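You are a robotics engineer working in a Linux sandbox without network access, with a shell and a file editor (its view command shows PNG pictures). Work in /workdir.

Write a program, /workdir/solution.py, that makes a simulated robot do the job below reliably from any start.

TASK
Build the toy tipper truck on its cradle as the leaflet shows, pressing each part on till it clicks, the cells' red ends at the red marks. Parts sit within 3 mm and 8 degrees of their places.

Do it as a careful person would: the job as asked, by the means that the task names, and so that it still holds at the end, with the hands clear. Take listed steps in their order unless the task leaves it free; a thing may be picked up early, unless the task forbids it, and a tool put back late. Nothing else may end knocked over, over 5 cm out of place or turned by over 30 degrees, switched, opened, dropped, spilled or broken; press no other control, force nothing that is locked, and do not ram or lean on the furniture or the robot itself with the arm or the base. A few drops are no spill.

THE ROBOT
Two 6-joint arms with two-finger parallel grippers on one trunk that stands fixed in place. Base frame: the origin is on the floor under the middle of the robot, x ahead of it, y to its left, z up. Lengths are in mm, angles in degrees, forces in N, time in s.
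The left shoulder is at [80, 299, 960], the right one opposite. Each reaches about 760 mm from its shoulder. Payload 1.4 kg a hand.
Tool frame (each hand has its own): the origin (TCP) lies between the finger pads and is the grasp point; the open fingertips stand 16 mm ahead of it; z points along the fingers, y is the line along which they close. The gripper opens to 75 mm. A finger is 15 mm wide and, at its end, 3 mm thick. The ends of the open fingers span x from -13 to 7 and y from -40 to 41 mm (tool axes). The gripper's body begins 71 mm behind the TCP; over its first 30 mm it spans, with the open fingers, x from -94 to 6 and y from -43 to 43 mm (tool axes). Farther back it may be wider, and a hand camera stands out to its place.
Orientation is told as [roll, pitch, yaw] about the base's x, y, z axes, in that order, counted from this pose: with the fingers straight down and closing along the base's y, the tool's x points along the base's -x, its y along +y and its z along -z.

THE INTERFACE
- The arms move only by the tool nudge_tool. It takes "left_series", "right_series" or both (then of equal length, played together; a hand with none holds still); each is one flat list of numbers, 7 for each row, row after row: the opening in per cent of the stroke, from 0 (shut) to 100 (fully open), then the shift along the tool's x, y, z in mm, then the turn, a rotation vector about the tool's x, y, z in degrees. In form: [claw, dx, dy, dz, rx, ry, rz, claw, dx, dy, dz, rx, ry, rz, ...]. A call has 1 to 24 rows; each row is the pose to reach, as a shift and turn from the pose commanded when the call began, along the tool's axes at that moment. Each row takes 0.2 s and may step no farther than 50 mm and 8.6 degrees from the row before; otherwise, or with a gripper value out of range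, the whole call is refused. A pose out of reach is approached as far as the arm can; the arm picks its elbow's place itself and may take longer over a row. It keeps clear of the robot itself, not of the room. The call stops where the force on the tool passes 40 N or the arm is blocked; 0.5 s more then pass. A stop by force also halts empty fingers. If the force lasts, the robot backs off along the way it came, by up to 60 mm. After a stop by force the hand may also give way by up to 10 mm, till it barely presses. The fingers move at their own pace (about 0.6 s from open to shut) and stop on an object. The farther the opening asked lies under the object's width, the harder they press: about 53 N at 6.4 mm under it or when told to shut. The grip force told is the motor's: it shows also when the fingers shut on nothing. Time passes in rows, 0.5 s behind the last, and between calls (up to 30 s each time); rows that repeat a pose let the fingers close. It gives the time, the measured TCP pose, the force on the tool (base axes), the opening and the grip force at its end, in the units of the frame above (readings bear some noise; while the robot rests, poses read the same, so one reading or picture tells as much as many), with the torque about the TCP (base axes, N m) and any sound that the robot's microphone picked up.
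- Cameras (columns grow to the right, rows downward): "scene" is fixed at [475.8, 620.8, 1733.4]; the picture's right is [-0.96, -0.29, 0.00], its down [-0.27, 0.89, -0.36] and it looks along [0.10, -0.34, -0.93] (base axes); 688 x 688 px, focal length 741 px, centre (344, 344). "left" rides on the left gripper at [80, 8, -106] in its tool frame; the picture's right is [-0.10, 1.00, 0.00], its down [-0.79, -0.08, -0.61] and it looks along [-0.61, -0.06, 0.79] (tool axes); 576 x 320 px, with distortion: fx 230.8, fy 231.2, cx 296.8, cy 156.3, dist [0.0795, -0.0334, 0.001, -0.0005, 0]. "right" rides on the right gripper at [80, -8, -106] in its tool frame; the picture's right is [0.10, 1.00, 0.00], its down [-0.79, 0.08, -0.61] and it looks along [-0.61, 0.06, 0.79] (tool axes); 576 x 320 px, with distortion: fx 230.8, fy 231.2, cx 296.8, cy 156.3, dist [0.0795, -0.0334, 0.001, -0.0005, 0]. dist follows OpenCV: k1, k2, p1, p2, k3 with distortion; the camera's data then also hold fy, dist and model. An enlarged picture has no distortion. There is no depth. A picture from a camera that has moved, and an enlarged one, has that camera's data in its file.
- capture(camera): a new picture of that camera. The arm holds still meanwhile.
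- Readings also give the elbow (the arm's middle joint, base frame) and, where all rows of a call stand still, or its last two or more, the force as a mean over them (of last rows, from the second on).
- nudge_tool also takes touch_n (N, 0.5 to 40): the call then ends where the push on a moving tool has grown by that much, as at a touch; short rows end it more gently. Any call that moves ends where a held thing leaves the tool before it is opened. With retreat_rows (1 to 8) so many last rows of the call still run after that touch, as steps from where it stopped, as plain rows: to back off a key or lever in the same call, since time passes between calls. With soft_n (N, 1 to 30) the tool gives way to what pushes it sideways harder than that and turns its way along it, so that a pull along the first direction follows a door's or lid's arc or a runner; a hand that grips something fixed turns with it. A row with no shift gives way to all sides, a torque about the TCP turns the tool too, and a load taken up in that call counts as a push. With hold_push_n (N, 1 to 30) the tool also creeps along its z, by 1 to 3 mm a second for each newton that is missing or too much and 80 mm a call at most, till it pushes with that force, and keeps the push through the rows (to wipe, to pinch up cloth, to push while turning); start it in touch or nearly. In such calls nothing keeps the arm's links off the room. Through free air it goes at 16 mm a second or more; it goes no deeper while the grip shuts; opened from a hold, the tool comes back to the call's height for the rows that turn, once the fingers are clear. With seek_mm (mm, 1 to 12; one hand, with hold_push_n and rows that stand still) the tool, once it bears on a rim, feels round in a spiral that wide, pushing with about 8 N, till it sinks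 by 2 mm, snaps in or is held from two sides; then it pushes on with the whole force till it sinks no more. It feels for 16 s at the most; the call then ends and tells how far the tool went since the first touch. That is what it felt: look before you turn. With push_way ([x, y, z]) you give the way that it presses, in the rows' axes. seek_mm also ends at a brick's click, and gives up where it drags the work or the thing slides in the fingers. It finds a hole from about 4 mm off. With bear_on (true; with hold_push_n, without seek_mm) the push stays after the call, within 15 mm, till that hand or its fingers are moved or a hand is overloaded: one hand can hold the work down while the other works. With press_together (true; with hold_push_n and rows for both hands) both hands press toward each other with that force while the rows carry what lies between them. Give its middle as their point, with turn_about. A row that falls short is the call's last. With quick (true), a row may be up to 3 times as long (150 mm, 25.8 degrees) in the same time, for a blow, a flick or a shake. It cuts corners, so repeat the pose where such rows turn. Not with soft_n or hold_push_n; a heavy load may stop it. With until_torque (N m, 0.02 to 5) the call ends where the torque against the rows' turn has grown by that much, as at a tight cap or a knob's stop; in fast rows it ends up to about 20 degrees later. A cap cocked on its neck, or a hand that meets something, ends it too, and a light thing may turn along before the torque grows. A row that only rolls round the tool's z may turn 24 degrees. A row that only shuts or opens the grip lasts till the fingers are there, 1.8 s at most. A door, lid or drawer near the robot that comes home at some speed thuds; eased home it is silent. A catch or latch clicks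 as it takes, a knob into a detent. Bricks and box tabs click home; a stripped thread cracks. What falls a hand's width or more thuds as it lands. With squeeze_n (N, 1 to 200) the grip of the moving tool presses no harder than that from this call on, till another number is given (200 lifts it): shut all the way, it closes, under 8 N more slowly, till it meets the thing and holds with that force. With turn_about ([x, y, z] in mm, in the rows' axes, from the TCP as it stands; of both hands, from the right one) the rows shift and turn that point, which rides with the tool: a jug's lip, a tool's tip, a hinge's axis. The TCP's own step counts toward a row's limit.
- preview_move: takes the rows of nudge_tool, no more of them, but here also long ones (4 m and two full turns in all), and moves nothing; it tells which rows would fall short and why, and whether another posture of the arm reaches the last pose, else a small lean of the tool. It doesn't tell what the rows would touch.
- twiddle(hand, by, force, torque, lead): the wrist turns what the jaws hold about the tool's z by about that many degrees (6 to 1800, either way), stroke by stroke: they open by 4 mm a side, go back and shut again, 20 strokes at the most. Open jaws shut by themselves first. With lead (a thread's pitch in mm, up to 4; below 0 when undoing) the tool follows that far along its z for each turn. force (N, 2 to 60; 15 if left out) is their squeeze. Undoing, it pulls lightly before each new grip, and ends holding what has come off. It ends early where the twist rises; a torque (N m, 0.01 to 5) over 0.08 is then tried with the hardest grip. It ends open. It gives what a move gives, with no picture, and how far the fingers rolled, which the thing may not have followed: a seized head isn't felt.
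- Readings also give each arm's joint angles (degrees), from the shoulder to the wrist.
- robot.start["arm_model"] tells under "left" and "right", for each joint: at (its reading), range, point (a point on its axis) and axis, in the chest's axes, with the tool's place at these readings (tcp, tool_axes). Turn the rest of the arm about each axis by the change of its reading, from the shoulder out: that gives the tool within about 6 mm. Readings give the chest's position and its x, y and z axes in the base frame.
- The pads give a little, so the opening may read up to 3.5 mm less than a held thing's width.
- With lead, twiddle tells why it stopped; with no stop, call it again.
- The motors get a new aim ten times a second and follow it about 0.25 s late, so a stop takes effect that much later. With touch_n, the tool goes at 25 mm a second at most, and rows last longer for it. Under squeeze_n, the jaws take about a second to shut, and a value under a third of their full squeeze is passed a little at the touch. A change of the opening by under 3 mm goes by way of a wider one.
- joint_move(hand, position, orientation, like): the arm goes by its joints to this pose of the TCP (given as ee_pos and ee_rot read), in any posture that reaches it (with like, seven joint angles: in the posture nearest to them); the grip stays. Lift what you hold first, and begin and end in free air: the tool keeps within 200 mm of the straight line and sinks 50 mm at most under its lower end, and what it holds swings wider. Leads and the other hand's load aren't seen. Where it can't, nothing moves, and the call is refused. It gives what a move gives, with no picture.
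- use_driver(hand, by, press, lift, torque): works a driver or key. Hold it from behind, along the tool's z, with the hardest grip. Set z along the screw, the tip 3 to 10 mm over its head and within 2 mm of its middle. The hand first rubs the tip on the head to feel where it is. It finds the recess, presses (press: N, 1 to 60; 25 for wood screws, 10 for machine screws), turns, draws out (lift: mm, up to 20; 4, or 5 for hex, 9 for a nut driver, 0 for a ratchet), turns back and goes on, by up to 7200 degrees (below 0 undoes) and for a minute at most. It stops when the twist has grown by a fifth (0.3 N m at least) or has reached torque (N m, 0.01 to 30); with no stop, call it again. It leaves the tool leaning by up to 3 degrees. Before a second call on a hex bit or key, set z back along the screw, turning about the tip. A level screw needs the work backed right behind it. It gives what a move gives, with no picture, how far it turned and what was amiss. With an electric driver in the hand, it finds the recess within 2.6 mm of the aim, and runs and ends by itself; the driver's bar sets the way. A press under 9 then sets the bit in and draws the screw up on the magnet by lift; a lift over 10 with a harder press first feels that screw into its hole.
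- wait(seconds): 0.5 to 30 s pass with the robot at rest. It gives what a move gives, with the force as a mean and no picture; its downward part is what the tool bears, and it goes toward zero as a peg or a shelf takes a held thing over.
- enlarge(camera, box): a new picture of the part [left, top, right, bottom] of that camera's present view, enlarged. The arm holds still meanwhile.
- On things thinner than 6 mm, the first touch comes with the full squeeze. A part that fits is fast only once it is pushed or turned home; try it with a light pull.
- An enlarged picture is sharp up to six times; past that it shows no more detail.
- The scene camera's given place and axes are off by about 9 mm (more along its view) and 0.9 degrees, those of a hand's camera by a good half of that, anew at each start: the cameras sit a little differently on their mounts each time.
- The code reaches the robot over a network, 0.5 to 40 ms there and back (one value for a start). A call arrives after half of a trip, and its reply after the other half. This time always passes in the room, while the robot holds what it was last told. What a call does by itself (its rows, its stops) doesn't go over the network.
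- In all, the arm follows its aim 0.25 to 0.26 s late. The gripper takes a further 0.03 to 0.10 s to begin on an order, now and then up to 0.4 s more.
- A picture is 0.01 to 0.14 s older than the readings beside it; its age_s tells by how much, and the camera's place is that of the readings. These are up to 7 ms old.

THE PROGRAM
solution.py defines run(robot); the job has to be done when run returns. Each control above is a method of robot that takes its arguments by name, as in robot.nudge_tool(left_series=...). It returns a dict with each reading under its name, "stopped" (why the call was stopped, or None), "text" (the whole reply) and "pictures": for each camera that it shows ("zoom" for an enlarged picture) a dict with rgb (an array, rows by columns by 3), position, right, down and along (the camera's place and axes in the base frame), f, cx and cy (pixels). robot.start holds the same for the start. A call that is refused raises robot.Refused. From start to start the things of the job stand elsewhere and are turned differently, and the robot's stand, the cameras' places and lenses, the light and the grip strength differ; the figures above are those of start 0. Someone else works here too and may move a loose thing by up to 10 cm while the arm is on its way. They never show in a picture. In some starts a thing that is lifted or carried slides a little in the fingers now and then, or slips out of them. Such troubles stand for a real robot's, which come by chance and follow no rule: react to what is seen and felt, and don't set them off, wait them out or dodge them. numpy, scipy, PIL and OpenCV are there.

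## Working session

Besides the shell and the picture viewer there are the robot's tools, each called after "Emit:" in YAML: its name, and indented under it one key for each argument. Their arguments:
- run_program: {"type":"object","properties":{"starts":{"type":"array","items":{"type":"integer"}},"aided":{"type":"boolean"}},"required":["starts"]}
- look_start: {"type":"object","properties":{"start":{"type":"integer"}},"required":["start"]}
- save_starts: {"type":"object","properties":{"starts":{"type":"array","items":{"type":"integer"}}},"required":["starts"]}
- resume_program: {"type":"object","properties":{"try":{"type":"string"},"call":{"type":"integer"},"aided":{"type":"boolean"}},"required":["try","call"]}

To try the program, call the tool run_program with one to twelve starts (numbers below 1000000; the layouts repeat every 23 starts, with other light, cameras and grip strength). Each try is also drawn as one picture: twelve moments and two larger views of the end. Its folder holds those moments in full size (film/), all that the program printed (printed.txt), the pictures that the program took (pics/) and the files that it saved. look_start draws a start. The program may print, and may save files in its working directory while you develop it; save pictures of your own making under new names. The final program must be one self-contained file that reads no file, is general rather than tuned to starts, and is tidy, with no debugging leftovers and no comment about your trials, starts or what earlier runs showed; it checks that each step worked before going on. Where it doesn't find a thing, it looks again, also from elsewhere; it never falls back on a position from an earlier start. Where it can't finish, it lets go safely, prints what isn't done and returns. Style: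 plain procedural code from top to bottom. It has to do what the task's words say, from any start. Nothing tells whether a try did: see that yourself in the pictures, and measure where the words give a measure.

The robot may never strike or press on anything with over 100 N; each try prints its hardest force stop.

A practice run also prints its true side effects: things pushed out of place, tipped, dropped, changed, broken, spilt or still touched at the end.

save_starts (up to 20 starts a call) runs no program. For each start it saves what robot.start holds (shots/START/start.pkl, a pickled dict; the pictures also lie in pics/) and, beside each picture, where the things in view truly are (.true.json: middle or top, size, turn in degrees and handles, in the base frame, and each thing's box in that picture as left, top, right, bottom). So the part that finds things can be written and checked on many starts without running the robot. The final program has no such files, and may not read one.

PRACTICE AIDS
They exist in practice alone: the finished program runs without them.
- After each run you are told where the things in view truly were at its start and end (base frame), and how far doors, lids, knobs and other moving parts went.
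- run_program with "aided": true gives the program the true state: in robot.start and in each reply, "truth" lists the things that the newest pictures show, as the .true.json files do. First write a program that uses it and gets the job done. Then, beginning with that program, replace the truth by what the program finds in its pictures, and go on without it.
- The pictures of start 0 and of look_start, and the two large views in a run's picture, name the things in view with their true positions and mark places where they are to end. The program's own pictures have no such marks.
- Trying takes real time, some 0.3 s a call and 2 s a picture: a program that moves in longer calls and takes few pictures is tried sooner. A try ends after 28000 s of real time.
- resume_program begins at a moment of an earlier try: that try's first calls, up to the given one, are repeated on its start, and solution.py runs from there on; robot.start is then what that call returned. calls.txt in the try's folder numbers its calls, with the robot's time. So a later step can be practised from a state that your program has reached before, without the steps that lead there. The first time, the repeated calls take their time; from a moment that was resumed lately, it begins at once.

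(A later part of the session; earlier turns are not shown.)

```bash
cd /workdir && wc -l src/*.py dev/*.py solution.py && cat src/0_head.py src/1_shapes.py src/2_parts.py
```

```text
    70 src/0_head.py
    99 src/1_shapes.py
   131 src/2_parts.py
   232 src/3_see.py
   178 src/4_arm.py
   112 src/5_look.py
   204 src/6_plan.py
   232 src/8_job.py
     8 dev/b1.py
    12 dev/b2.py
    28 dev/b3.py
    57 dev/ba.py
    27 dev/base0.py
    38 dev/cal0.py
    21 dev/d1.py
    36 dev/dd.py
    59 dev/e1.py
   331 dev/e1x.py
    59 dev/e2.py
    49 dev/e3.py
     6 dev/ed.py
   272 dev/geo.py
     7 dev/h0.py
    15 dev/h1.py
    24 dev/h2.py
    54 dev/h3.py
    18 dev/h4.py
    25 dev/h5.py
    14 dev/h6.py
    30 dev/j0.py
    64 dev/j1.py
     9 dev/j2.py
    77 dev/j3.py
    37 dev/kin0.py
    79 dev/models.py
    10 dev/o1.py
     9 dev/o2.py
    17 dev/o3.py
    64 dev/pm.py
     5 dev/r.py
    12 dev/r1.py
     8 dev/sh.py
    22 dev/t1.py
    58 dev/wrap.py
    30 dev/x1.py
    26 dev/x2.py
    30 dev/x3.py
  1386 solution.py
  4391 total
"""Builds the toy tipper truck on its cradle with the left arm.

Lengths are in mm and angles in degrees. Places are told in the cradle's frame: the origin lies on the
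table under the cradle's middle, x points to the truck's front, y to the leaflet and z up.
"""
from types import SimpleNamespace

import cv2
import numpy as np
from scipy.spatial import ConvexHull, cKDTree
from scipy.spatial.transform import Rotation

# ---------------------------------------------------------------- poses (4 x 4 matrices)


def shift(x=0.0, y=0.0, z=0.0):
    pose = np.eye(4)
    pose[:3, 3] = x, y, z
    return pose


def turn(x=0.0, y=0.0, z=0.0):
    pose = np.eye(4)
    pose[:3, :3] = Rotation.from_euler("xyz", [x, y, z], degrees=True).as_matrix()
    return pose


def from_axes(origin, *axes):
    pose = shift(*origin)
    pose[:3, :3] = Rotation.from_matrix(np.transpose(axes)).as_matrix()
    return pose


def from_six(six):
    """Pose from a shift and a rotation vector."""
    pose = shift(*six[:3])
    pose[:3, :3] = cv2.Rodrigues(np.radians(np.array(six[3:], float)))[0]
    return pose


def to_six(pose):
    return np.concatenate([pose[..., :3, 3], Rotation.from_matrix(pose[..., :3, :3]).as_rotvec(degrees=True)], -1)


def inv(pose):
    return np.linalg.inv(pose)


def apply(pose, points):
    places = pose[:3, 3] if pose.ndim == 2 else pose[:, None, :3, 3]
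    return np.asarray(points, float) @ np.swapaxes(pose[..., :3, :3], -1, -2) + places


def gap(goal, pose):
    """The shift and the turn that take a pose to a goal, along the axes that both are told in."""
    return np.concatenate([(goal - pose)[..., :3, 3], to_six(goal @ inv(pose))[..., 3:]], -1)


def heading(pose):
    return np.degrees(np.arctan2(pose[1, 0], pose[0, 0]))


def wrap(angle, period=360):
    return (angle + period / 2) % period - period / 2


def length(vector):
    return np.linalg.norm(vector, axis=-1)


# ---------------------------------------------------------------- shapes: lists of convex solids


def box(x0, x1, y0, y1, z0, z1, bevel=0.0):
    cuts = bevel * (1 - np.eye(3)) if bevel else np.zeros((1, 3))
    return np.array([(x, y, z) for a, b, c in cuts for x in (x0 + a, x1 - a)
                     for y in (y0 + b, y1 - b) for z in (z0 + c, z1 - c)], float)


def prism(axis, a0, a1, outline):
    """An outline in the two other coordinates, drawn out along an axis."""
    return np.array([np.insert(np.array(p, float), axis, a) for a in (a0, a1) for p in outline])


def round_bar(axis, centre, *rings):
    """A solid of revolution; each ring is (place along the axis, radius)."""
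    angles = np.arange(20) * np.pi / 10
    circle = np.c_[np.cos(angles), np.sin(angles)] * 1.008
    return np.vstack([np.insert(centre + r * circle, axis, a, 1) for a, r in rings])


def mirrored(*solids, by=(1, -1, 1)):
    return list(solids) + [s * by for s in solids]


def shape(solids):
    """Edges with the normals of their two faces, and the bounding planes of each solid."""
    ends, normals, planes, first = [], [], [], 0
    for points in solids:
        hull = ConvexHull(points)
        for face, neighbours in enumerate(hull.neighbors):
            for corner, other in enumerate(neighbours):
                pair = hull.equations[[face, other], :3]
                if face < other and pair[0] @ pair[1] < 0.9999:
                    ends.append(np.delete(hull.simplices[face], corner) + first)
                    normals.append(pair)
        planes.append(np.unique(hull.equations.round(4), axis=0))
        first += len(points)
    return SimpleNamespace(solids=solids, corners=np.vstack(solids), ends=np.array(ends),
                           normals=np.array(normals), planes=planes)


def skin(solids, spacing):
    """Points about that far apart on the surfaces of solids."""
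    points = []
    for solid in solids:
        for corners in solid[ConvexHull(solid).simplices]:
            steps = int(1.5 * length(corners - np.roll(corners, 1, 0)).max() / spacing) + 1
            a, b = np.triu_indices(steps + 1)
            points.append(np.c_[a, b - a, steps - b] @ corners / steps)
    points = np.vstack(list(solids) + points)
    return points[np.unique((points // spacing).astype(int), axis=0, return_index=True)[1]]


def distance(points, form, most):
    """How far points lie outside a shape (below 0: inside), told up to a greatest distance."""
    result = np.full(points.shape[:-1], float(most))
    near = ((points > form.corners.min(0) - most) & (points < form.corners.max(0) + most)).all(-1)
    points, least = points[near], result[near]
    for solid, planes in zip(form.solids, form.planes):
        outside = length(np.maximum(solid.min(0) - points, points - solid.max(0)).clip(0))
        some = np.flatnonzero(outside <= least.clip(0))
        apart = (points[some] @ planes[:, :3].T + planes[:, 3]).max(1)
        least[some] = np.minimum(least[some], np.where(apart > 0, np.maximum(apart, outside[some]), apart))
    result[near] = least
    return result


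def edge_points(form, eye, spacing):
    """Points on the creases and outlines that face the eye, and the directions of their edges."""
    a, b = form.corners[form.ends.T]
    front = np.einsum("eki,ei->ek", form.normals, eye - a) > 0
    crease = np.einsum("ei,ei->e", form.normals[:, 0], form.normals[:, 1]) < 0.9
    shown = np.flatnonzero((front[:, 0] != front[:, 1]) | (crease & front[:, 0]))
    span = length(np.cross(b - a, eye - a)) / length(eye - (a + b) / 2) ** 2
    count = np.minimum(span[shown] / spacing + shown * 0.618 % 1, 200).astype(int)
    edges = np.repeat(shown, count)
    order = np.arange(len(edges)) - np.repeat(np.cumsum(count) - count, count)
    along = (b - a)[edges]
    return a[edges] + along * ((order + 0.5) / np.repeat(count, count))[:, None], along / length(along)[:, None]


def hidden(points, eye, form):
    """Which points a shape hides from the eye, all in the shape's frame."""
    result = np.zeros(len(points), bool)
    rays = eye - points
    for solid, planes in zip(form.solids, form.planes):
        middle = solid.mean(0)
        near = length(np.cross(rays, middle - points)) < length(solid - middle).max() * length(rays)
        near = np.flatnonzero(near & ~result)
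        depth = points[near] @ planes[:, :3].T + planes[:, 3] + 0.08
        rate = rays[near] @ planes[:, :3].T
        cross = -depth / np.where(abs(rate) < 1e-9, 1e-9, rate)
        enter = np.where(rate <= -1e-9, cross, 0).max(1, initial=0)
        leave = np.where(rate > -1e-9, cross, 1).min(1, initial=1)
        result[near] = enter < leave
    return result


# ---------------------------------------------------------------- the things of the job


def cradle_solids():
    end_lip = prism(1, -20, 20, [(90.6, 40), (90.6, 43.6), (92.5, 45.8), (97.4, 45.8), (97.4, 40)])
    side_lip = prism(0, -30.1, 30.1, [(28.1, 39.2), (28.1, 44.2), (29.6, 46.9), (33.2, 46.9), (33.2, 39.2)])
    block = box(-97.4, 97.4, -26, 26, -2, 40, 1)
    block[:, 2] = block[:, 2].clip(0)
    return ([block] + mirrored(end_lip, box(97.4, 119, -11.9, 11.9, 0, 2.8), by=(-1, 1, 1))
            + mirrored(side_lip, box(-30.1, 30.1, 25, 33.2, 0, 39.2)))


def bay_solids():
    """One half of the battery bay: an end wall with its red mark and contacts, a plus sign and ribs."""
    ribs = [prism(0, 15, 21.1, [(10.6 + s * 4.3, 3), (10.6 + s * 4.3, 9.8), (10.6 + s * 9.4, 15), (10.6 + s * 9.4, 3)])
            for s in (1, -1)]
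    return [box(26, 29, -19.7, 19.7, 3, 20.8), box(25.9, 29.1, -17.6, -3.6, 20.8, 21.4),
            box(6, 13, -11.3, -9.9, 8.9, 9.1), box(8.8, 10.2, -14.1, -7.1, 8.9, 9.1)
            ] + mirrored(box(25.7, 26, 6.5, 14.7, 11.8, 20.1), *ribs)


def chassis_solids():
    def wall(x0, x1, notch0, notch1):
        return prism(1, 24, 27, [(x0, 3), (x0, 18 - 4 * notch0), (x0 + 2.5 * notch0, 18),
                                 (x1 - 2.5 * notch1, 18), (x1, 18 - 4 * notch1), (x1, 3)])

    def post(x, y, top):
        return [round_bar(2, (x, y), (3, 3.65), (top, 3.65)),
                round_bar(2, (x, y), (top, 2.2), (top + 4.8, 2.2), (top + 6, 1))]

    def guide(x0, x1, y):
        return prism(0, x0, x1, [(y, 3), (y, 8), (y + 2, 11), (y + 2.5, 11), (y + 2.5, 3)])

    solids = [box(-90, 90, -26.8, 26.8, 0, 3), box(90, 96.1, -29, 29, 7, 16, 1)]
    solids += mirrored(box(87, 90, -24, 24, 3, 18), by=(-1, 1, 1))
    solids += mirrored(wall(-90, -64, 0, 1), wall(-60, -44, 1, 0), wall(42, 58, 0, 1), wall(62, 90, 1, 0),
                       box(-44, 42, 24, 27, 3, 11.8), box(-64, -60, 24, 27, 3, 8.2), box(58, 62, 24, 27, 3, 8.2),
                       guide(52, 57, 15.5), guide(63, 68, 15.5), guide(-74.3, -67, 13.7), guide(-57.2, -52, 13.7),
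                       box(-11, 31.8, 6.9, 14.3, 3, 8.9), *post(-23, 19, 28))
    solids += post(-82, 0, 28) + post(46, 0, 18) + post(80, 0, 18)
    return solids + [solid + [10.5, 0, 0] for solid in mirrored(*bay_solids(), by=(-1, -1, 1))]


def axle_solids():
    return [box(-7.9, 7.9, -15, 15, 0, 14, 1.2), round_bar(1, (0, 7), (-38.6, 1.45), (38.6, 1.45))]


def gearbox_solids():
    motor = round_bar(0, (0, 13.5), (10, 9.2), (35, 9.2))
    motor[:, 2] = motor[:, 2].clip(6.6, 20.4)
    return [box(-13, 10, -13, 13, 0, 23.2, 1.2), box(10, 24.2, -10.8, 10.8, 0, 2.8), motor,
            round_bar(1, (0, 7), (-13.3, 4.1), (13.3, 4.1)), round_bar(1, (0, 7), (-38.6, 1.45), (38.6, 1.45))]


def cell_solids():
    return [round_bar(0, (0, 0), (x0, r), (x1, r)) for x0, x1, r in ((-25, 12, 6.96), (12, 23.4, 6.96), (23.4, 25, 2.45))]


def cover_solids():
    tongue = prism(0, -25, 25, [(21.2, 17.4), (21.2, 0), (21.7, 0), (23.5, 3), (23.5, 17.4)])
    return [box(-29, 29, -27, 27, 17.4, 19.7)] + mirrored(box(-29, 29, 23.5, 27, 4.8, 17.4), tongue)


def wheel_solids():
    """The hole is in the face toward +y; the other face shows a rim and a hub."""
    return [round_bar(1, (0, 0), (-y0, r), (y1, r))
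            for y0, y1, r in ((7.87, 7.87, 21.8), (7.97, 7.97, 12.92), (8.1, 0, 11), (8.2, 0, 4.3), (0, 8.1, 2.7))]


def cab_solids():
    body = prism(1, -26, 26, [(-24, 6.1), (-24, 49.9), (15.2, 49.9), (23, 25.8), (23, 6.1)])
    window = prism(1, 26, 26.2, [(-17, 29.1), (-17, 44.9), (12, 44.9), (17, 29.1)])
    windscreen = prism(1, -22, 22, [(22, 28.8), (16.5, 45.8), (16.7, 45.8), (22.2, 28.8)])
    peg = round_bar(2, (-5, 0), (49.9, 2.4), (54.8, 2.4), (55.8, 1.4))
    return [body, peg, windscreen, box(23, 23.3, -11, 11, 9.8, 21.8)] + mirrored(window, box(-24, 23, 23.5, 26, 0, 6.1))


def bed_solids():
    side = prism(1, 25.9, 29, [(-61, 9.4), (-61, 26), (43, 41.8), (61, 41.8), (61, 9.4)])
    return [box(-61, 61, -29, 29, 6.6, 9.4), box(58.1, 61, -25.9, 25.9, 9.4, 41.8),
            box(-61, -58.1, -25.9, 25.9, 9.4, 26)] + mirrored(side)


def beacon_solids():
    return [round_bar(2, (0, 0), (0, 8), (11.8, 8), (15.8, 6.5))]


def finger_solids(width):
    tip = [(6.5, -0.1, 16), (6.5, 2.9, 16), (-6.5, -0.1, 14.5), (-6.5, 2.4, 14.5)]
    knee = [(6.9, 0.8, -11.3), (6.9, 7.45, -11.3), (-29.1, 0.8, -11.3), (-29.1, 3.8, -11.3)]
    root = [(7, 3.15, -49.2), (7, 23.25, -49.2), (-62.3, 3.15, -49.2), (-62.3, 6.2, -49.2)]
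    return mirrored(*(np.array(ring) + [0, width / 2, 0] for ring in (tip + knee, knee + root)))


def carriage_solids(width):
    return mirrored(box(-65, 7.5, width / 2 + 2, width / 2 + 27, -70, -49))


def kind(solids, spots, rest=0.0, period=360):
    """spots: coloured points seen from above, the first one over the origin. rest: the origin's height
    as the thing lies ready. period: the turn about z after which it looks the same."""
    form = shape(solids)
    return SimpleNamespace(form=form, skin=skin(solids, 5), spots=spots, rest=rest, period=period,
                           low=form.corners.min(0), high=form.corners.max(0))


def patch(colour, xs, ys, z):
    return [(colour, (x, y, z)) for x in xs for y in ys]


KINDS = dict(
    cradle=kind(cradle_solids(), patch("cream", (0, -85, 85), (0, -18, 18), 40), period=180),
    chassis=kind(chassis_solids(), patch("black", (0, -78, -45, 70), (0, -16, 16), 10)
                 + patch("light", (93,), (-22, -8, 8, 22), 16)),
    axle=kind(axle_solids(), patch("light", (0, -4, 4), (0, -10, 10), 14), period=180),
    gearbox=kind(gearbox_solids(), patch("black", (0, -7), (0, -7, 7), 23) + patch("light", (16, 22), (-2, 2), 20)),
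    cell=kind(cell_solids(), patch("green", (0, -10, -18), (0,), 4) + patch("red", (17, 20), (0,), 4), rest=12.5),
    cover=kind(cover_solids(), patch("white", (0, -23, 23), (0, -21, 21), 20), period=180),
    wheel=kind(wheel_solids(), patch("black", (0,), (0, -3, 3), 21) + patch("black", (-14, 14), (-3, 3), 16),
               rest=27.5),
    cab=kind(cab_solids(), patch("yellow", (0, -18, 10), (0, -20, 20), 50) + patch("black", (18,), (-12, 0, 12), 40)),
    bed=kind(bed_solids(), patch("red", (0, -50, 50), (0, -20, 20), 22)),
    beacon=kind(beacon_solids(), patch("orange", (0, -4, 4), (0, -4, 4), 12), period=1),
    holder=kind([box(-48, 48, -32, 32, 0, 5.5)], []),
)

# Ranges of hue, saturation and value.
COLOURS = dict(cream=(25, 95, 0.1, 0.6, 0.4, 1), yellow=(32, 62, 0.55, 1, 0.3, 1), orange=(8, 38, 0.5, 1, 0.35, 1),
               red=(-25, 14, 0.4, 1, 0.2, 1), green=(95, 175, 0.25, 1, 0.12, 1), white=(-60, 300, 0, 0.25, 0.55, 1),
               light=(-60, 300, 0, 0.35, 0.3, 1), black=(-60, 300, 0, 0.5, 0, 0.3))
```

```bash
cd /workdir && cat src/3_see.py src/4_arm.py
```

```text
# ---------------------------------------------------------------- fitting shapes to pictures

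BINS = 12


def find_edges(rgb):
    """Sub-pixel edge points of a picture, the angles of their normals and their strengths."""
    image = cv2.GaussianBlur(rgb.astype(np.float32), (0, 0), 1.0)
    gx, gy = (cv2.Sobel(image, -1, dx, 1 - dx) / 8 for dx in (1, 0))
    xx, xy, yy = (cv2.GaussianBlur(m.mean(2), (0, 0), 0.6) for m in (gx * gx, gx * gy, gy * gy))
    angle = np.arctan2(2 * xy, xx - yy) / 2
    strength = np.sqrt(np.hypot(xx - yy, 2 * xy))
    floor = np.maximum(2.2 * np.percentile(strength, 40), 0.5 + 0.007 * image.mean(2))
    rows, cols = np.indices(strength.shape, np.float32)
    nx, ny = np.cos(angle), np.sin(angle)
    ahead, behind = (cv2.remap(strength, cols + s * nx, rows + s * ny, cv2.INTER_LINEAR) for s in (1, -1))
    ridge = (strength > floor) & (strength > ahead) & (strength >= behind)
    ridge[:2] = ridge[-2:] = ridge[:, :2] = ridge[:, -2:] = False
    off = (ahead - behind)[ridge] / (2 * (2 * strength - ahead - behind)[ridge])
    places = np.c_[cols[ridge] + off * nx[ridge], rows[ridge] + off * ny[ridge]] + 0.5
    return places, angle[ridge], (strength / floor)[ridge]


def edge_keys(pixels, angles):
    return np.c_[pixels, 4 * np.cos(2 * angles), 4 * np.sin(2 * angles)]


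def make_view(picture):
    places, angles, strengths = find_edges(picture["rgb"])
    return SimpleNamespace(rgb=picture["rgb"], size=np.array(picture["rgb"].shape[1::-1]), f=picture["f"],
                           centre=np.array([picture["cx"], picture["cy"]]),
                           pose=from_axes(*(picture[k] for k in ("position", "right", "down", "along"))),
                           places=places, angles=angles, strengths=strengths,
                           tree=cKDTree(edge_keys(places, angles)), blockers=[], maps={})


def project(view, points):
    local = apply(inv(view.pose), points)
    return view.centre + view.f * local[..., :2] / np.maximum(local[..., 2:], 1)


def cells_of(view, pixels):
    """Rows and columns of pixels; those outside the picture fall on its rim."""
    return tuple(pixels[..., k].clip(0, view.size[k] - 1).astype(int) for k in (1, 0))


def colour_map(view, colour):
    if colour not in view.maps:
        hsv = cv2.cvtColor(cv2.GaussianBlur(view.rgb.astype(np.float32) / 255, (0, 0), 0.8), cv2.COLOR_RGB2HSV)
        hsv[..., 0] = (hsv[..., 0] + 60) % 360 - 60
        mask = ((hsv >= COLOURS[colour][::2]) & (hsv <= np.add(COLOURS[colour][1::2], 0.001))).all(2)
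        mask[[0, -1]] = mask[:, [0, -1]] = False
        view.maps[colour] = mask
    return view.maps[colour]


def edge_map(view, width):
    """For each direction, how much nearer each pixel is to such an edge than its surroundings are."""
    if width not in view.maps:
        layers = []
        for k in range(BINS):
            near = abs(wrap(view.angles - k * np.pi / BINS, np.pi)) < 0.27
            layer = 0
            for least in (1, 3):
                free = np.ones(view.rgb.shape[:2], np.uint8)
                free[cells_of(view, view.places[near & (view.strengths > least)])] = 0
                distance = np.minimum(cv2.distanceTransform(free, cv2.DIST_L2, 3), 10 * width)
                layer = layer + np.exp(-0.5 * (distance / width) ** 2) / 2
            layer -= 0.7 * cv2.blur(layer, (int(8 * width) + 9,) * 2)
            layer[[0, -1]] = layer[:, [0, -1]] = 0
            layers.append(layer)
        view.maps[width] = np.array(layers)
    return view.maps[width]


def in_sight(view, points, blockers):
    """The numbers of the points that lie in the picture and behind none of the blockers."""
    pixels = project(view, points)
    keep = np.flatnonzero(((pixels > 3) & (pixels < view.size - 3)).all(1))
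    for form, place in blockers:
        keep = keep[~hidden(apply(inv(place), points[keep]), apply(inv(place), view.pose[:3, 3]), form)]
    return keep


def visible_edges(form, pose, view):
    """Points about 4 pixels apart on the edges that a view shows, and their directions (shape's frame)."""
    points, along = edge_points(form, apply(inv(pose), view.pose[:3, 3]), 4 / view.f)
    keep = in_sight(view, apply(pose, points), view.blockers + [(form, pose)])
    return points[keep], along[keep]


def image_edges(view, points, along):
    """Pixels of edge points and the angles of their edges' normals in the picture."""
    pixels = project(view, points)
    tangent = project(view, points + 0.1 * along) - pixels
    return pixels, np.arctan2(tangent[..., 0], -tangent[..., 1])


def match_edges(view, pixels, angles):
    """For each edge point: its normal, the miss along it to the nearest like edge of the picture, and how
    far off that edge is. An edge of the picture counts only for the nearest of two that run side by side."""
    normals = np.c_[np.cos(angles), np.sin(angles)]
    keys = edge_keys(pixels, angles)
    apart, index = view.tree.query(keys)
    miss = ((view.places[index] - pixels) * normals).sum(1)
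    hits = pixels + normals * miss[:, None]
    rivals = cKDTree(keys).query(edge_keys(hits, angles), k=4)[1].clip(0, len(keys) - 1)
    offset = hits[:, None] - pixels[rivals]
    across = abs((offset * normals[rivals]).sum(2))
    beside = (length(offset) ** 2 - across ** 2 < 7) & (abs(np.cos(angles[rivals] - angles[:, None])) > 0.95)
    taken = (beside & (across + 0.3 < abs(miss)[:, None])).any(1)
    return normals, miss, np.where(taken, 99, apart)


def pixel_rates(view, place, state, points):
    pixels = project(view, apply(place(state), points))
    return np.stack([(project(view, apply(place(state + 0.01 * e), points)) - pixels) / 0.01
                     for e in np.eye(len(state))], -1)


def direction_bins(angles):
    return np.rint(angles * BINS / np.pi).astype(int) % BINS


def search(place, count, sights):
    """The best states of a swarm that narrows down on maps of the pictures' edges."""
    rng, start, seen = np.random.default_rng(0), np.zeros(count), []
    pose = place(start)
    for form, view in sights:
        points, along = visible_edges(form, pose, view)
        some = rng.permutation(len(points))[:350]
        pixels, angles = image_edges(view, apply(pose, points[some]), along[some] @ pose[:3, :3].T)
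        seen.append((view, pixels, pixel_rates(view, place, start, points[some]), direction_bins(angles)))
    rates = np.vstack([s[2] for s in seen]).reshape(-1, count)
    if len(rates) < 20:
        return []
    sensitivity = rates.T @ rates / len(rates)
    swarm = rng.normal(size=(3000, count)) * 1.2
    for width in [w for w in (8, 5, 3) if w ** 2 < np.trace(sensitivity)] + [2, 1.3]:
        score = -1.5 * (swarm ** 2).sum(1)
        for view, pixels, rate, bins in seen:
            moved = pixels + (swarm @ rate.reshape(-1, count).T).reshape(len(swarm), -1, 2)
            score += edge_map(view, width)[(bins, *cells_of(view, moved))].sum(1)
        best = swarm[np.argsort(-score)[:100]]
        spread = np.linalg.cholesky(np.linalg.inv(sensitivity / (0.5 * width) ** 2 + 4 * np.eye(count)))
        swarm = np.vstack([best, np.repeat(best, 12, 0) + rng.normal(size=(1200, count)) @ spread.T])
    chosen = []
    for state in best:
        if all((state - other) @ sensitivity @ (state - other) > 4 for other in chosen):
            chosen.append(state)
    return chosen[:3]


def refine(place, state, sights):
    """Least squares on the distances to the pictures' edges."""
    for widths in ((2.5, 2, 1.5, 1.2), (1.2, 1, 0.8, 0.8, 0.8)):
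        seen = [(view, *visible_edges(form, place(state), view)) for form, view in sights]
        for width in widths:
            information, pull, found, pose = np.eye(len(state)), -state, np.zeros(0), place(state)
            for view, points, along in (s for s in seen if len(s[1]) > 4):
                pixels, angles = image_edges(view, apply(pose, points), along @ pose[:3, :3].T)
                normals, miss, apart = match_edges(view, pixels, angles)
                rates = np.einsum("ni,nik->nk", normals, pixel_rates(view, place, state, points))
                scale = view.f / length(apply(pose, points) - view.pose[:3, 3])
                width_here = width * np.maximum(1, 0.4 * scale)
                fits = (apart < 2 + 2 * width_here) / (1 + (miss / width_here) ** 2) ** 2
                weight = fits / (0.6 + (0.6 * scale) ** 2)
                information += (rates.T * weight) @ rates
                pull = pull + rates.T @ (weight * miss)
                found = np.r_[found, fits * (apart < 2 + width_here)]
            state = state + np.linalg.solve(information, pull)
    return SimpleNamespace(pose=place(state), state=state, information=information, count=len(found),
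                           share=(found.sum() - 0.5 * state @ state) / max(len(found), 30))


def fit(sights, pose, spread, pivot=None):
    """Fit one pose to pairs of a shape and a view. spread: how far it may be off along and about the pivot's axes,
    as six figures or as the columns of a matrix. The result's share tells how much of its edges is there."""
    pivot = pose if pivot is None else pivot
    axes = spread if np.ndim(spread) == 2 else np.diag(spread)[:, np.array(spread) > 0]
    rest = inv(pivot) @ pose

    def place(state):
        return pivot @ from_six(axes @ state) @ rest

    starts = [np.zeros(axes.shape[1])] + search(place, axes.shape[1], sights)
    return max((refine(place, state, sights) for state in starts), key=lambda result: result.share)


def colour_share(view, name, pose):
    """How many of a thing's coloured spots show, less how much of its main colour lies all round it."""
    colours, points = zip(*KINDS[name].spots)
    pixels = project(view, apply(pose, points))
    shown = [colour_map(view, colours[k])[cells_of(view, pixels[k])]
             for k in in_sight(view, apply(pose, points), view.blockers)]
    outline = cv2.convexHull(project(view, apply(pose, KINDS[name].form.corners)).astype(np.float32))[:, 0]
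    outward = outline - outline.mean(0)
    around = outline + outward / length(outward)[:, None] * 5 * view.f / length((pose - view.pose)[:3, 3])
    return np.sum(shown) / max(len(shown), 1) - 0.7 * colour_map(view, colours[0])[cells_of(view, around)].mean()


def detect(view, name, places, count=1):
    """The likeliest poses of a kind of thing that rests on the table near any of these places, with scores."""
    thing = KINDS[name]
    colours, spots = zip(*thing.spots)
    places = places + [0, 0, thing.rest]
    places = places[colour_map(view, colours[0])[cells_of(view, project(view, places + spots[0]))]]
    above = np.array([0.01, 0.01, 2000.0])
    points, along = edge_points(thing.form, above, 0.0005)
    some = np.random.default_rng(0).permutation(np.flatnonzero(~hidden(points, above, thing.form)))[:90]
    rated = []
    for angle in np.arange(0, thing.period, 7.5):
        turned = turn(z=angle)
        shown = np.mean([colour_map(view, colour)[cells_of(view, project(view, places + spot))]
                         for colour, spot in zip(colours, apply(turned, spots))], 0)
        likely = shown > 0.62
        pixels, angles = image_edges(view, places[likely, None] + apply(turned, points[some]), apply(turned, along[some]))
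        score = edge_map(view, 2)[(direction_bins(angles), *cells_of(view, pixels))].mean(1) + 0.5 * shown[likely]
        rated.append(np.c_[score, places[likely], np.full(len(score), angle)])
    rated, results = np.vstack(rated), []
    while len(rated) and len(results) < 5 + 2 * count:
        best = rated[rated[:, 0].argmax()]
        rated = rated[(length(rated[:, 1:3] - best[1:3]) > 14) | (abs(wrap(rated[:, 4] - best[4], thing.period)) > 50)]
        result = fit([(thing.form, view)], shift(*best[1:4]) @ turn(z=best[4]), (3, 3, 0, 0, 0, 5 * (thing.period > 1)))
        results.append((result.share + colour_share(view, name, result.pose), result.pose))
    chosen = []
    for score, pose in sorted(results, key=lambda result: -result[0]):
        if all(length((pose - other)[:2, 3]) > 13 for _, other in chosen):
            chosen.append((score, pose))
    return chosen


# ---------------------------------------------------------------- the arm

JOINTS = [0, 1, 3, 4, 5, 6]
STIFFNESS = np.array([80, 80, 80, 10, 10, 10])  # N m for each radian
SLIDING = np.array([0.2, 0.95, 0.7, 0.55, 0.33, 0.3])  # how far friction holds a moving joint behind its command
STICKING = np.array([0.3, 1.2, 1.25, 0.9, 0.5, 0.45])  # and a resting one
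STROKE = 75
DOWN = np.array([0.0, 0, -1])


class Trouble(Exception):
    """A step went otherwise than it should."""


def make_arm(start, side):
    model = start["arm_model"][side]
    chest = np.subtract(start[side + "_ee_pos"], model["tcp"])
    points, axes = np.array(model["point"])[JOINTS] + chest, np.array(model["axis"])[JOINTS]
    axes /= length(axes)[:, None]
    twists = np.zeros((6, 4, 4))
    twists[:, :3, :3], twists[:, :3, 3] = np.cross(np.eye(3), axes[:, None]), np.cross(points, axes)
    return SimpleNamespace(points=points, axes=axes, twists=twists, at=np.array(model["at"])[JOINTS],
                           limits=np.array(model["range"])[JOINTS].T,
                           tool=from_axes(model["tcp"] + chest, *model["tool_axes"]))


def forward(arm, joints):
    """Tool poses in the base frame for joint angles, and how the tool shifts and turns with each joint."""
    angles = np.radians(joints - arm.at)[..., None, None]
    links = np.eye(4) + np.sin(angles) * arm.twists + (1 - np.cos(angles)) * (arm.twists @ arm.twists)
    for k in range(1, 6):
        links[..., k, :, :] = links[..., k - 1, :, :] @ links[..., k, :, :]
    poses = links[..., 5, :, :] @ arm.tool
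    axes, points = ((links[..., :3, :3] @ v[..., None])[..., 0] for v in (arm.axes, arm.points))
    levers = poses[..., None, :3, 3] - points - links[..., :3, 3]
    return poses, np.swapaxes(np.concatenate([np.radians(np.cross(axes, levers)), axes], -1), -1, -2)


def solve(arm, goals, joints):
    """Joint angles for tool poses in the base frame, and how far they keep from the joints' ends."""
    weights = np.array([1, 1, 1, 3, 3, 3])
    joints = np.broadcast_to(joints, goals.shape[:-2] + (6,))
    for _ in range(22):
        poses, rates = forward(arm, joints)
        miss, rates = gap(goals, poses) * weights, rates * weights[:, None]
        if length(miss).max() < 0.01:
            break
        across = np.swapaxes(rates, -1, -2)
        step = np.linalg.solve(across @ rates + 0.02 * np.eye(6), across @ miss[..., None])[..., 0]
        joints = joints + step * np.minimum(1, 30 / abs(step).max(-1, keepdims=True).clip(1e-9))
        joints[..., 2], joints[..., 5] = joints[..., 2].clip(18), wrap(joints[..., 5])
    room = np.minimum(joints - arm.limits[0] - [0, 0, 20, 0, 8, 0], arm.limits[1] - [0, 0, 0, 0, 8, 0] - joints)
    return joints, np.where(length(miss) < 0.1, room.min(-1), -99)


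def tool_pose(job, joints=None, errors=None):
    """Where the tool truly is. errors: of the six joint readings, of the base's pose and of the tool's."""
    errors = job.errors if errors is None else errors
    read = forward(job.arm, (job.joints if joints is None else joints) + errors[:6])[0]
    return from_six(errors[6:12]) @ job.base @ read @ from_six(errors[12:])


def reach(job, goals, near=None):
    """The joint readings at which the tool truly has these poses, and the room left in the joints."""
    goals = inv(from_six(job.errors[6:12]) @ job.base) @ goals @ inv(from_six(job.errors[12:]))
    if near is None:
        near = np.tile([0.0, 40, 70, 40, 90, 0], goals.shape[:-2] + (1,))
        outward = goals[..., :3, 3] - 150 * goals[..., :3, 2] - job.arm.points[0]
        near[..., 0] = -np.degrees(np.arctan2(outward[..., 1], outward[..., 0]))
    joints, room = solve(job.arm, goals, near)
    return joints - job.errors[:6], room


def take_readings(job, reply):
    read = shift(*reply["left_ee_pos"]) @ turn(*reply["left_ee_rot"]) @ turn(y=180)
    joints = np.array(reply["left_joint angles"])[JOINTS]
    job.joints = solve(job.arm, read, joints)[0] if abs(joints[2] - 14) > 8 else joints
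    job.width, job.reply = reply["left_width"], reply
    job.force = job.base[:3, :3] @ reply.get("left_mean force", reply["left_wrist_force"])


def send(job, commands, touching=False, **options):
    """Play joint commands as rows, with more rows put in where the steps are long."""
    rows = []
    for last, command in zip([job.command] + list(commands), commands):
        step = to_six(inv(forward(job.arm, last)[0]) @ forward(job.arm, command)[0])
        count = int(max(length(step[:3]) / 35, length(step[3:]) / 6.5, abs(command - last).max() / 6)) + 1
        rows += list(np.linspace(last, command, count + 1)[1:].clip(job.arm.limits[0] + 1, job.arm.limits[1] - 1))
    for first in range(0, len(rows), 20):
        part = np.array(rows[first:first + 20])
        steps = to_six(inv(forward(job.arm, job.command)[0]) @ forward(job.arm, part)[0])
        series = np.c_[np.full(len(part), np.clip(100 * job.opening / STROKE, 0, 100)), steps]
        take_readings(job, job.robot.nudge_tool(left_series=series.ravel().tolist(), **options))
        job.command = part[-1]
        check_reply(job, touching)


def check_reply(job, touching=False):
    """Note a click. A lost part is trouble, and so is a stop, unless the hand was meant to touch something."""
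    job.clicked = job.clicked or "snap" in job.reply["text"]
    if job.reply["stopped"]:
        job.command = job.joints
    if job.held and ("left the tool" in str(job.reply["stopped"]) or job.width < job.held_width / 3):
        thing, job.held = job.held, None
        thing.lost = True
        raise Trouble(f"the {thing.name} left the fingers")
    if job.reply["stopped"] and not touching:
        raise Trouble(job.reply["stopped"])


def jump(job, joints):
    """Go to joint angles through free air. Afterwards the commanded pose is known exactly."""
    pose = forward(job.arm, joints)[0] @ turn(y=180)
    angles = Rotation.from_matrix(pose[:3, :3]).as_euler("xyz", degrees=True)
    take_readings(job, job.robot.joint_move(hand="left", position=pose[:3, 3].tolist(), orientation=angles.tolist(),
                                            like=np.insert(joints, 2, 0).tolist()))
    job.command = joints
    check_reply(job)


def leads(job, path):
    """How far the commands must run ahead of a path for the joints to follow it in spite of friction."""
    lead, result = (job.command - job.joints).clip(-STICKING, STICKING), []
    turned = job.joints
    for joints in path:
        moving = abs(joints - turned) > 0.04
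        lead = np.where(moving, np.sign(joints - turned) * SLIDING, lead)
        turned = np.where(moving, joints, turned)
        result.append(lead)
    return np.array(result)


def follow(job, path, **options):
    send(job, path + leads(job, path), **options)


def line(job, start, goal, near, step):
    """Joint angles along the straight way from one tool pose to another, as far as it lies within reach."""
    way = to_six(inv(start) @ goal)
    count = int(max(length(way[:3]), 4 * length(way[3:])) / step) + 1
    joints, room = reach(job, np.array([start @ from_six(way * (k + 1) / count) for k in range(count)]), near)
    if room[-1] < -3.5:
        raise Trouble("the hand can't reach there")
    return joints[room >= -3.5]


def glide(job, goal):
    follow(job, line(job, tool_pose(job), goal, job.joints, 10))


def settle(job, goal, way, across, along):
    """Come to a pose along a way, anew and with a corrected lead till it is met that well across and along it.
    Joints that would stick take a run-up first. Gives the lead of the commands over the joints."""
    path = line(job, shift(*-way * [12, 12, 26]) @ goal, goal, job.joints, 7)
    motion = path[-1] - path[0]
    sense = np.where(abs(motion) > 0.1, np.sign(motion), 1)
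    run_up = path[0] - sense * (2.4 * STICKING - abs(motion)).clip(0)
    lead = 0.8 * SLIDING * sense
    for gain, leeway in ((0.6, 1), (0.4, 1.2), (0.3, 1.4), (0.3, 1.8), (0.3, 2.2), (0, 1)):
        send(job, np.vstack([path[0], run_up, run_up, path[0], path]) + lead)
        miss = gap(goal, tool_pose(job))[:3]
        if length(np.cross(miss, way)) < across * leeway and abs(miss @ way) < along * leeway:
            break
        lead = lead + gain * (path[-1] - job.joints).clip(-STICKING, STICKING)
    return lead


def jaws(job, opening, **options):
    job.opening = opening
    send(job, [job.command], **options)


def push_lead(job, joints, force):
    """How far the commands must run ahead of the soft joints for the tool to push with a force."""
    rates = np.degrees(forward(job.arm, joints)[1][:3]) / 1000
    return np.degrees(rates.T @ job.base[:3, :3].T @ force / STIFFNESS)
```

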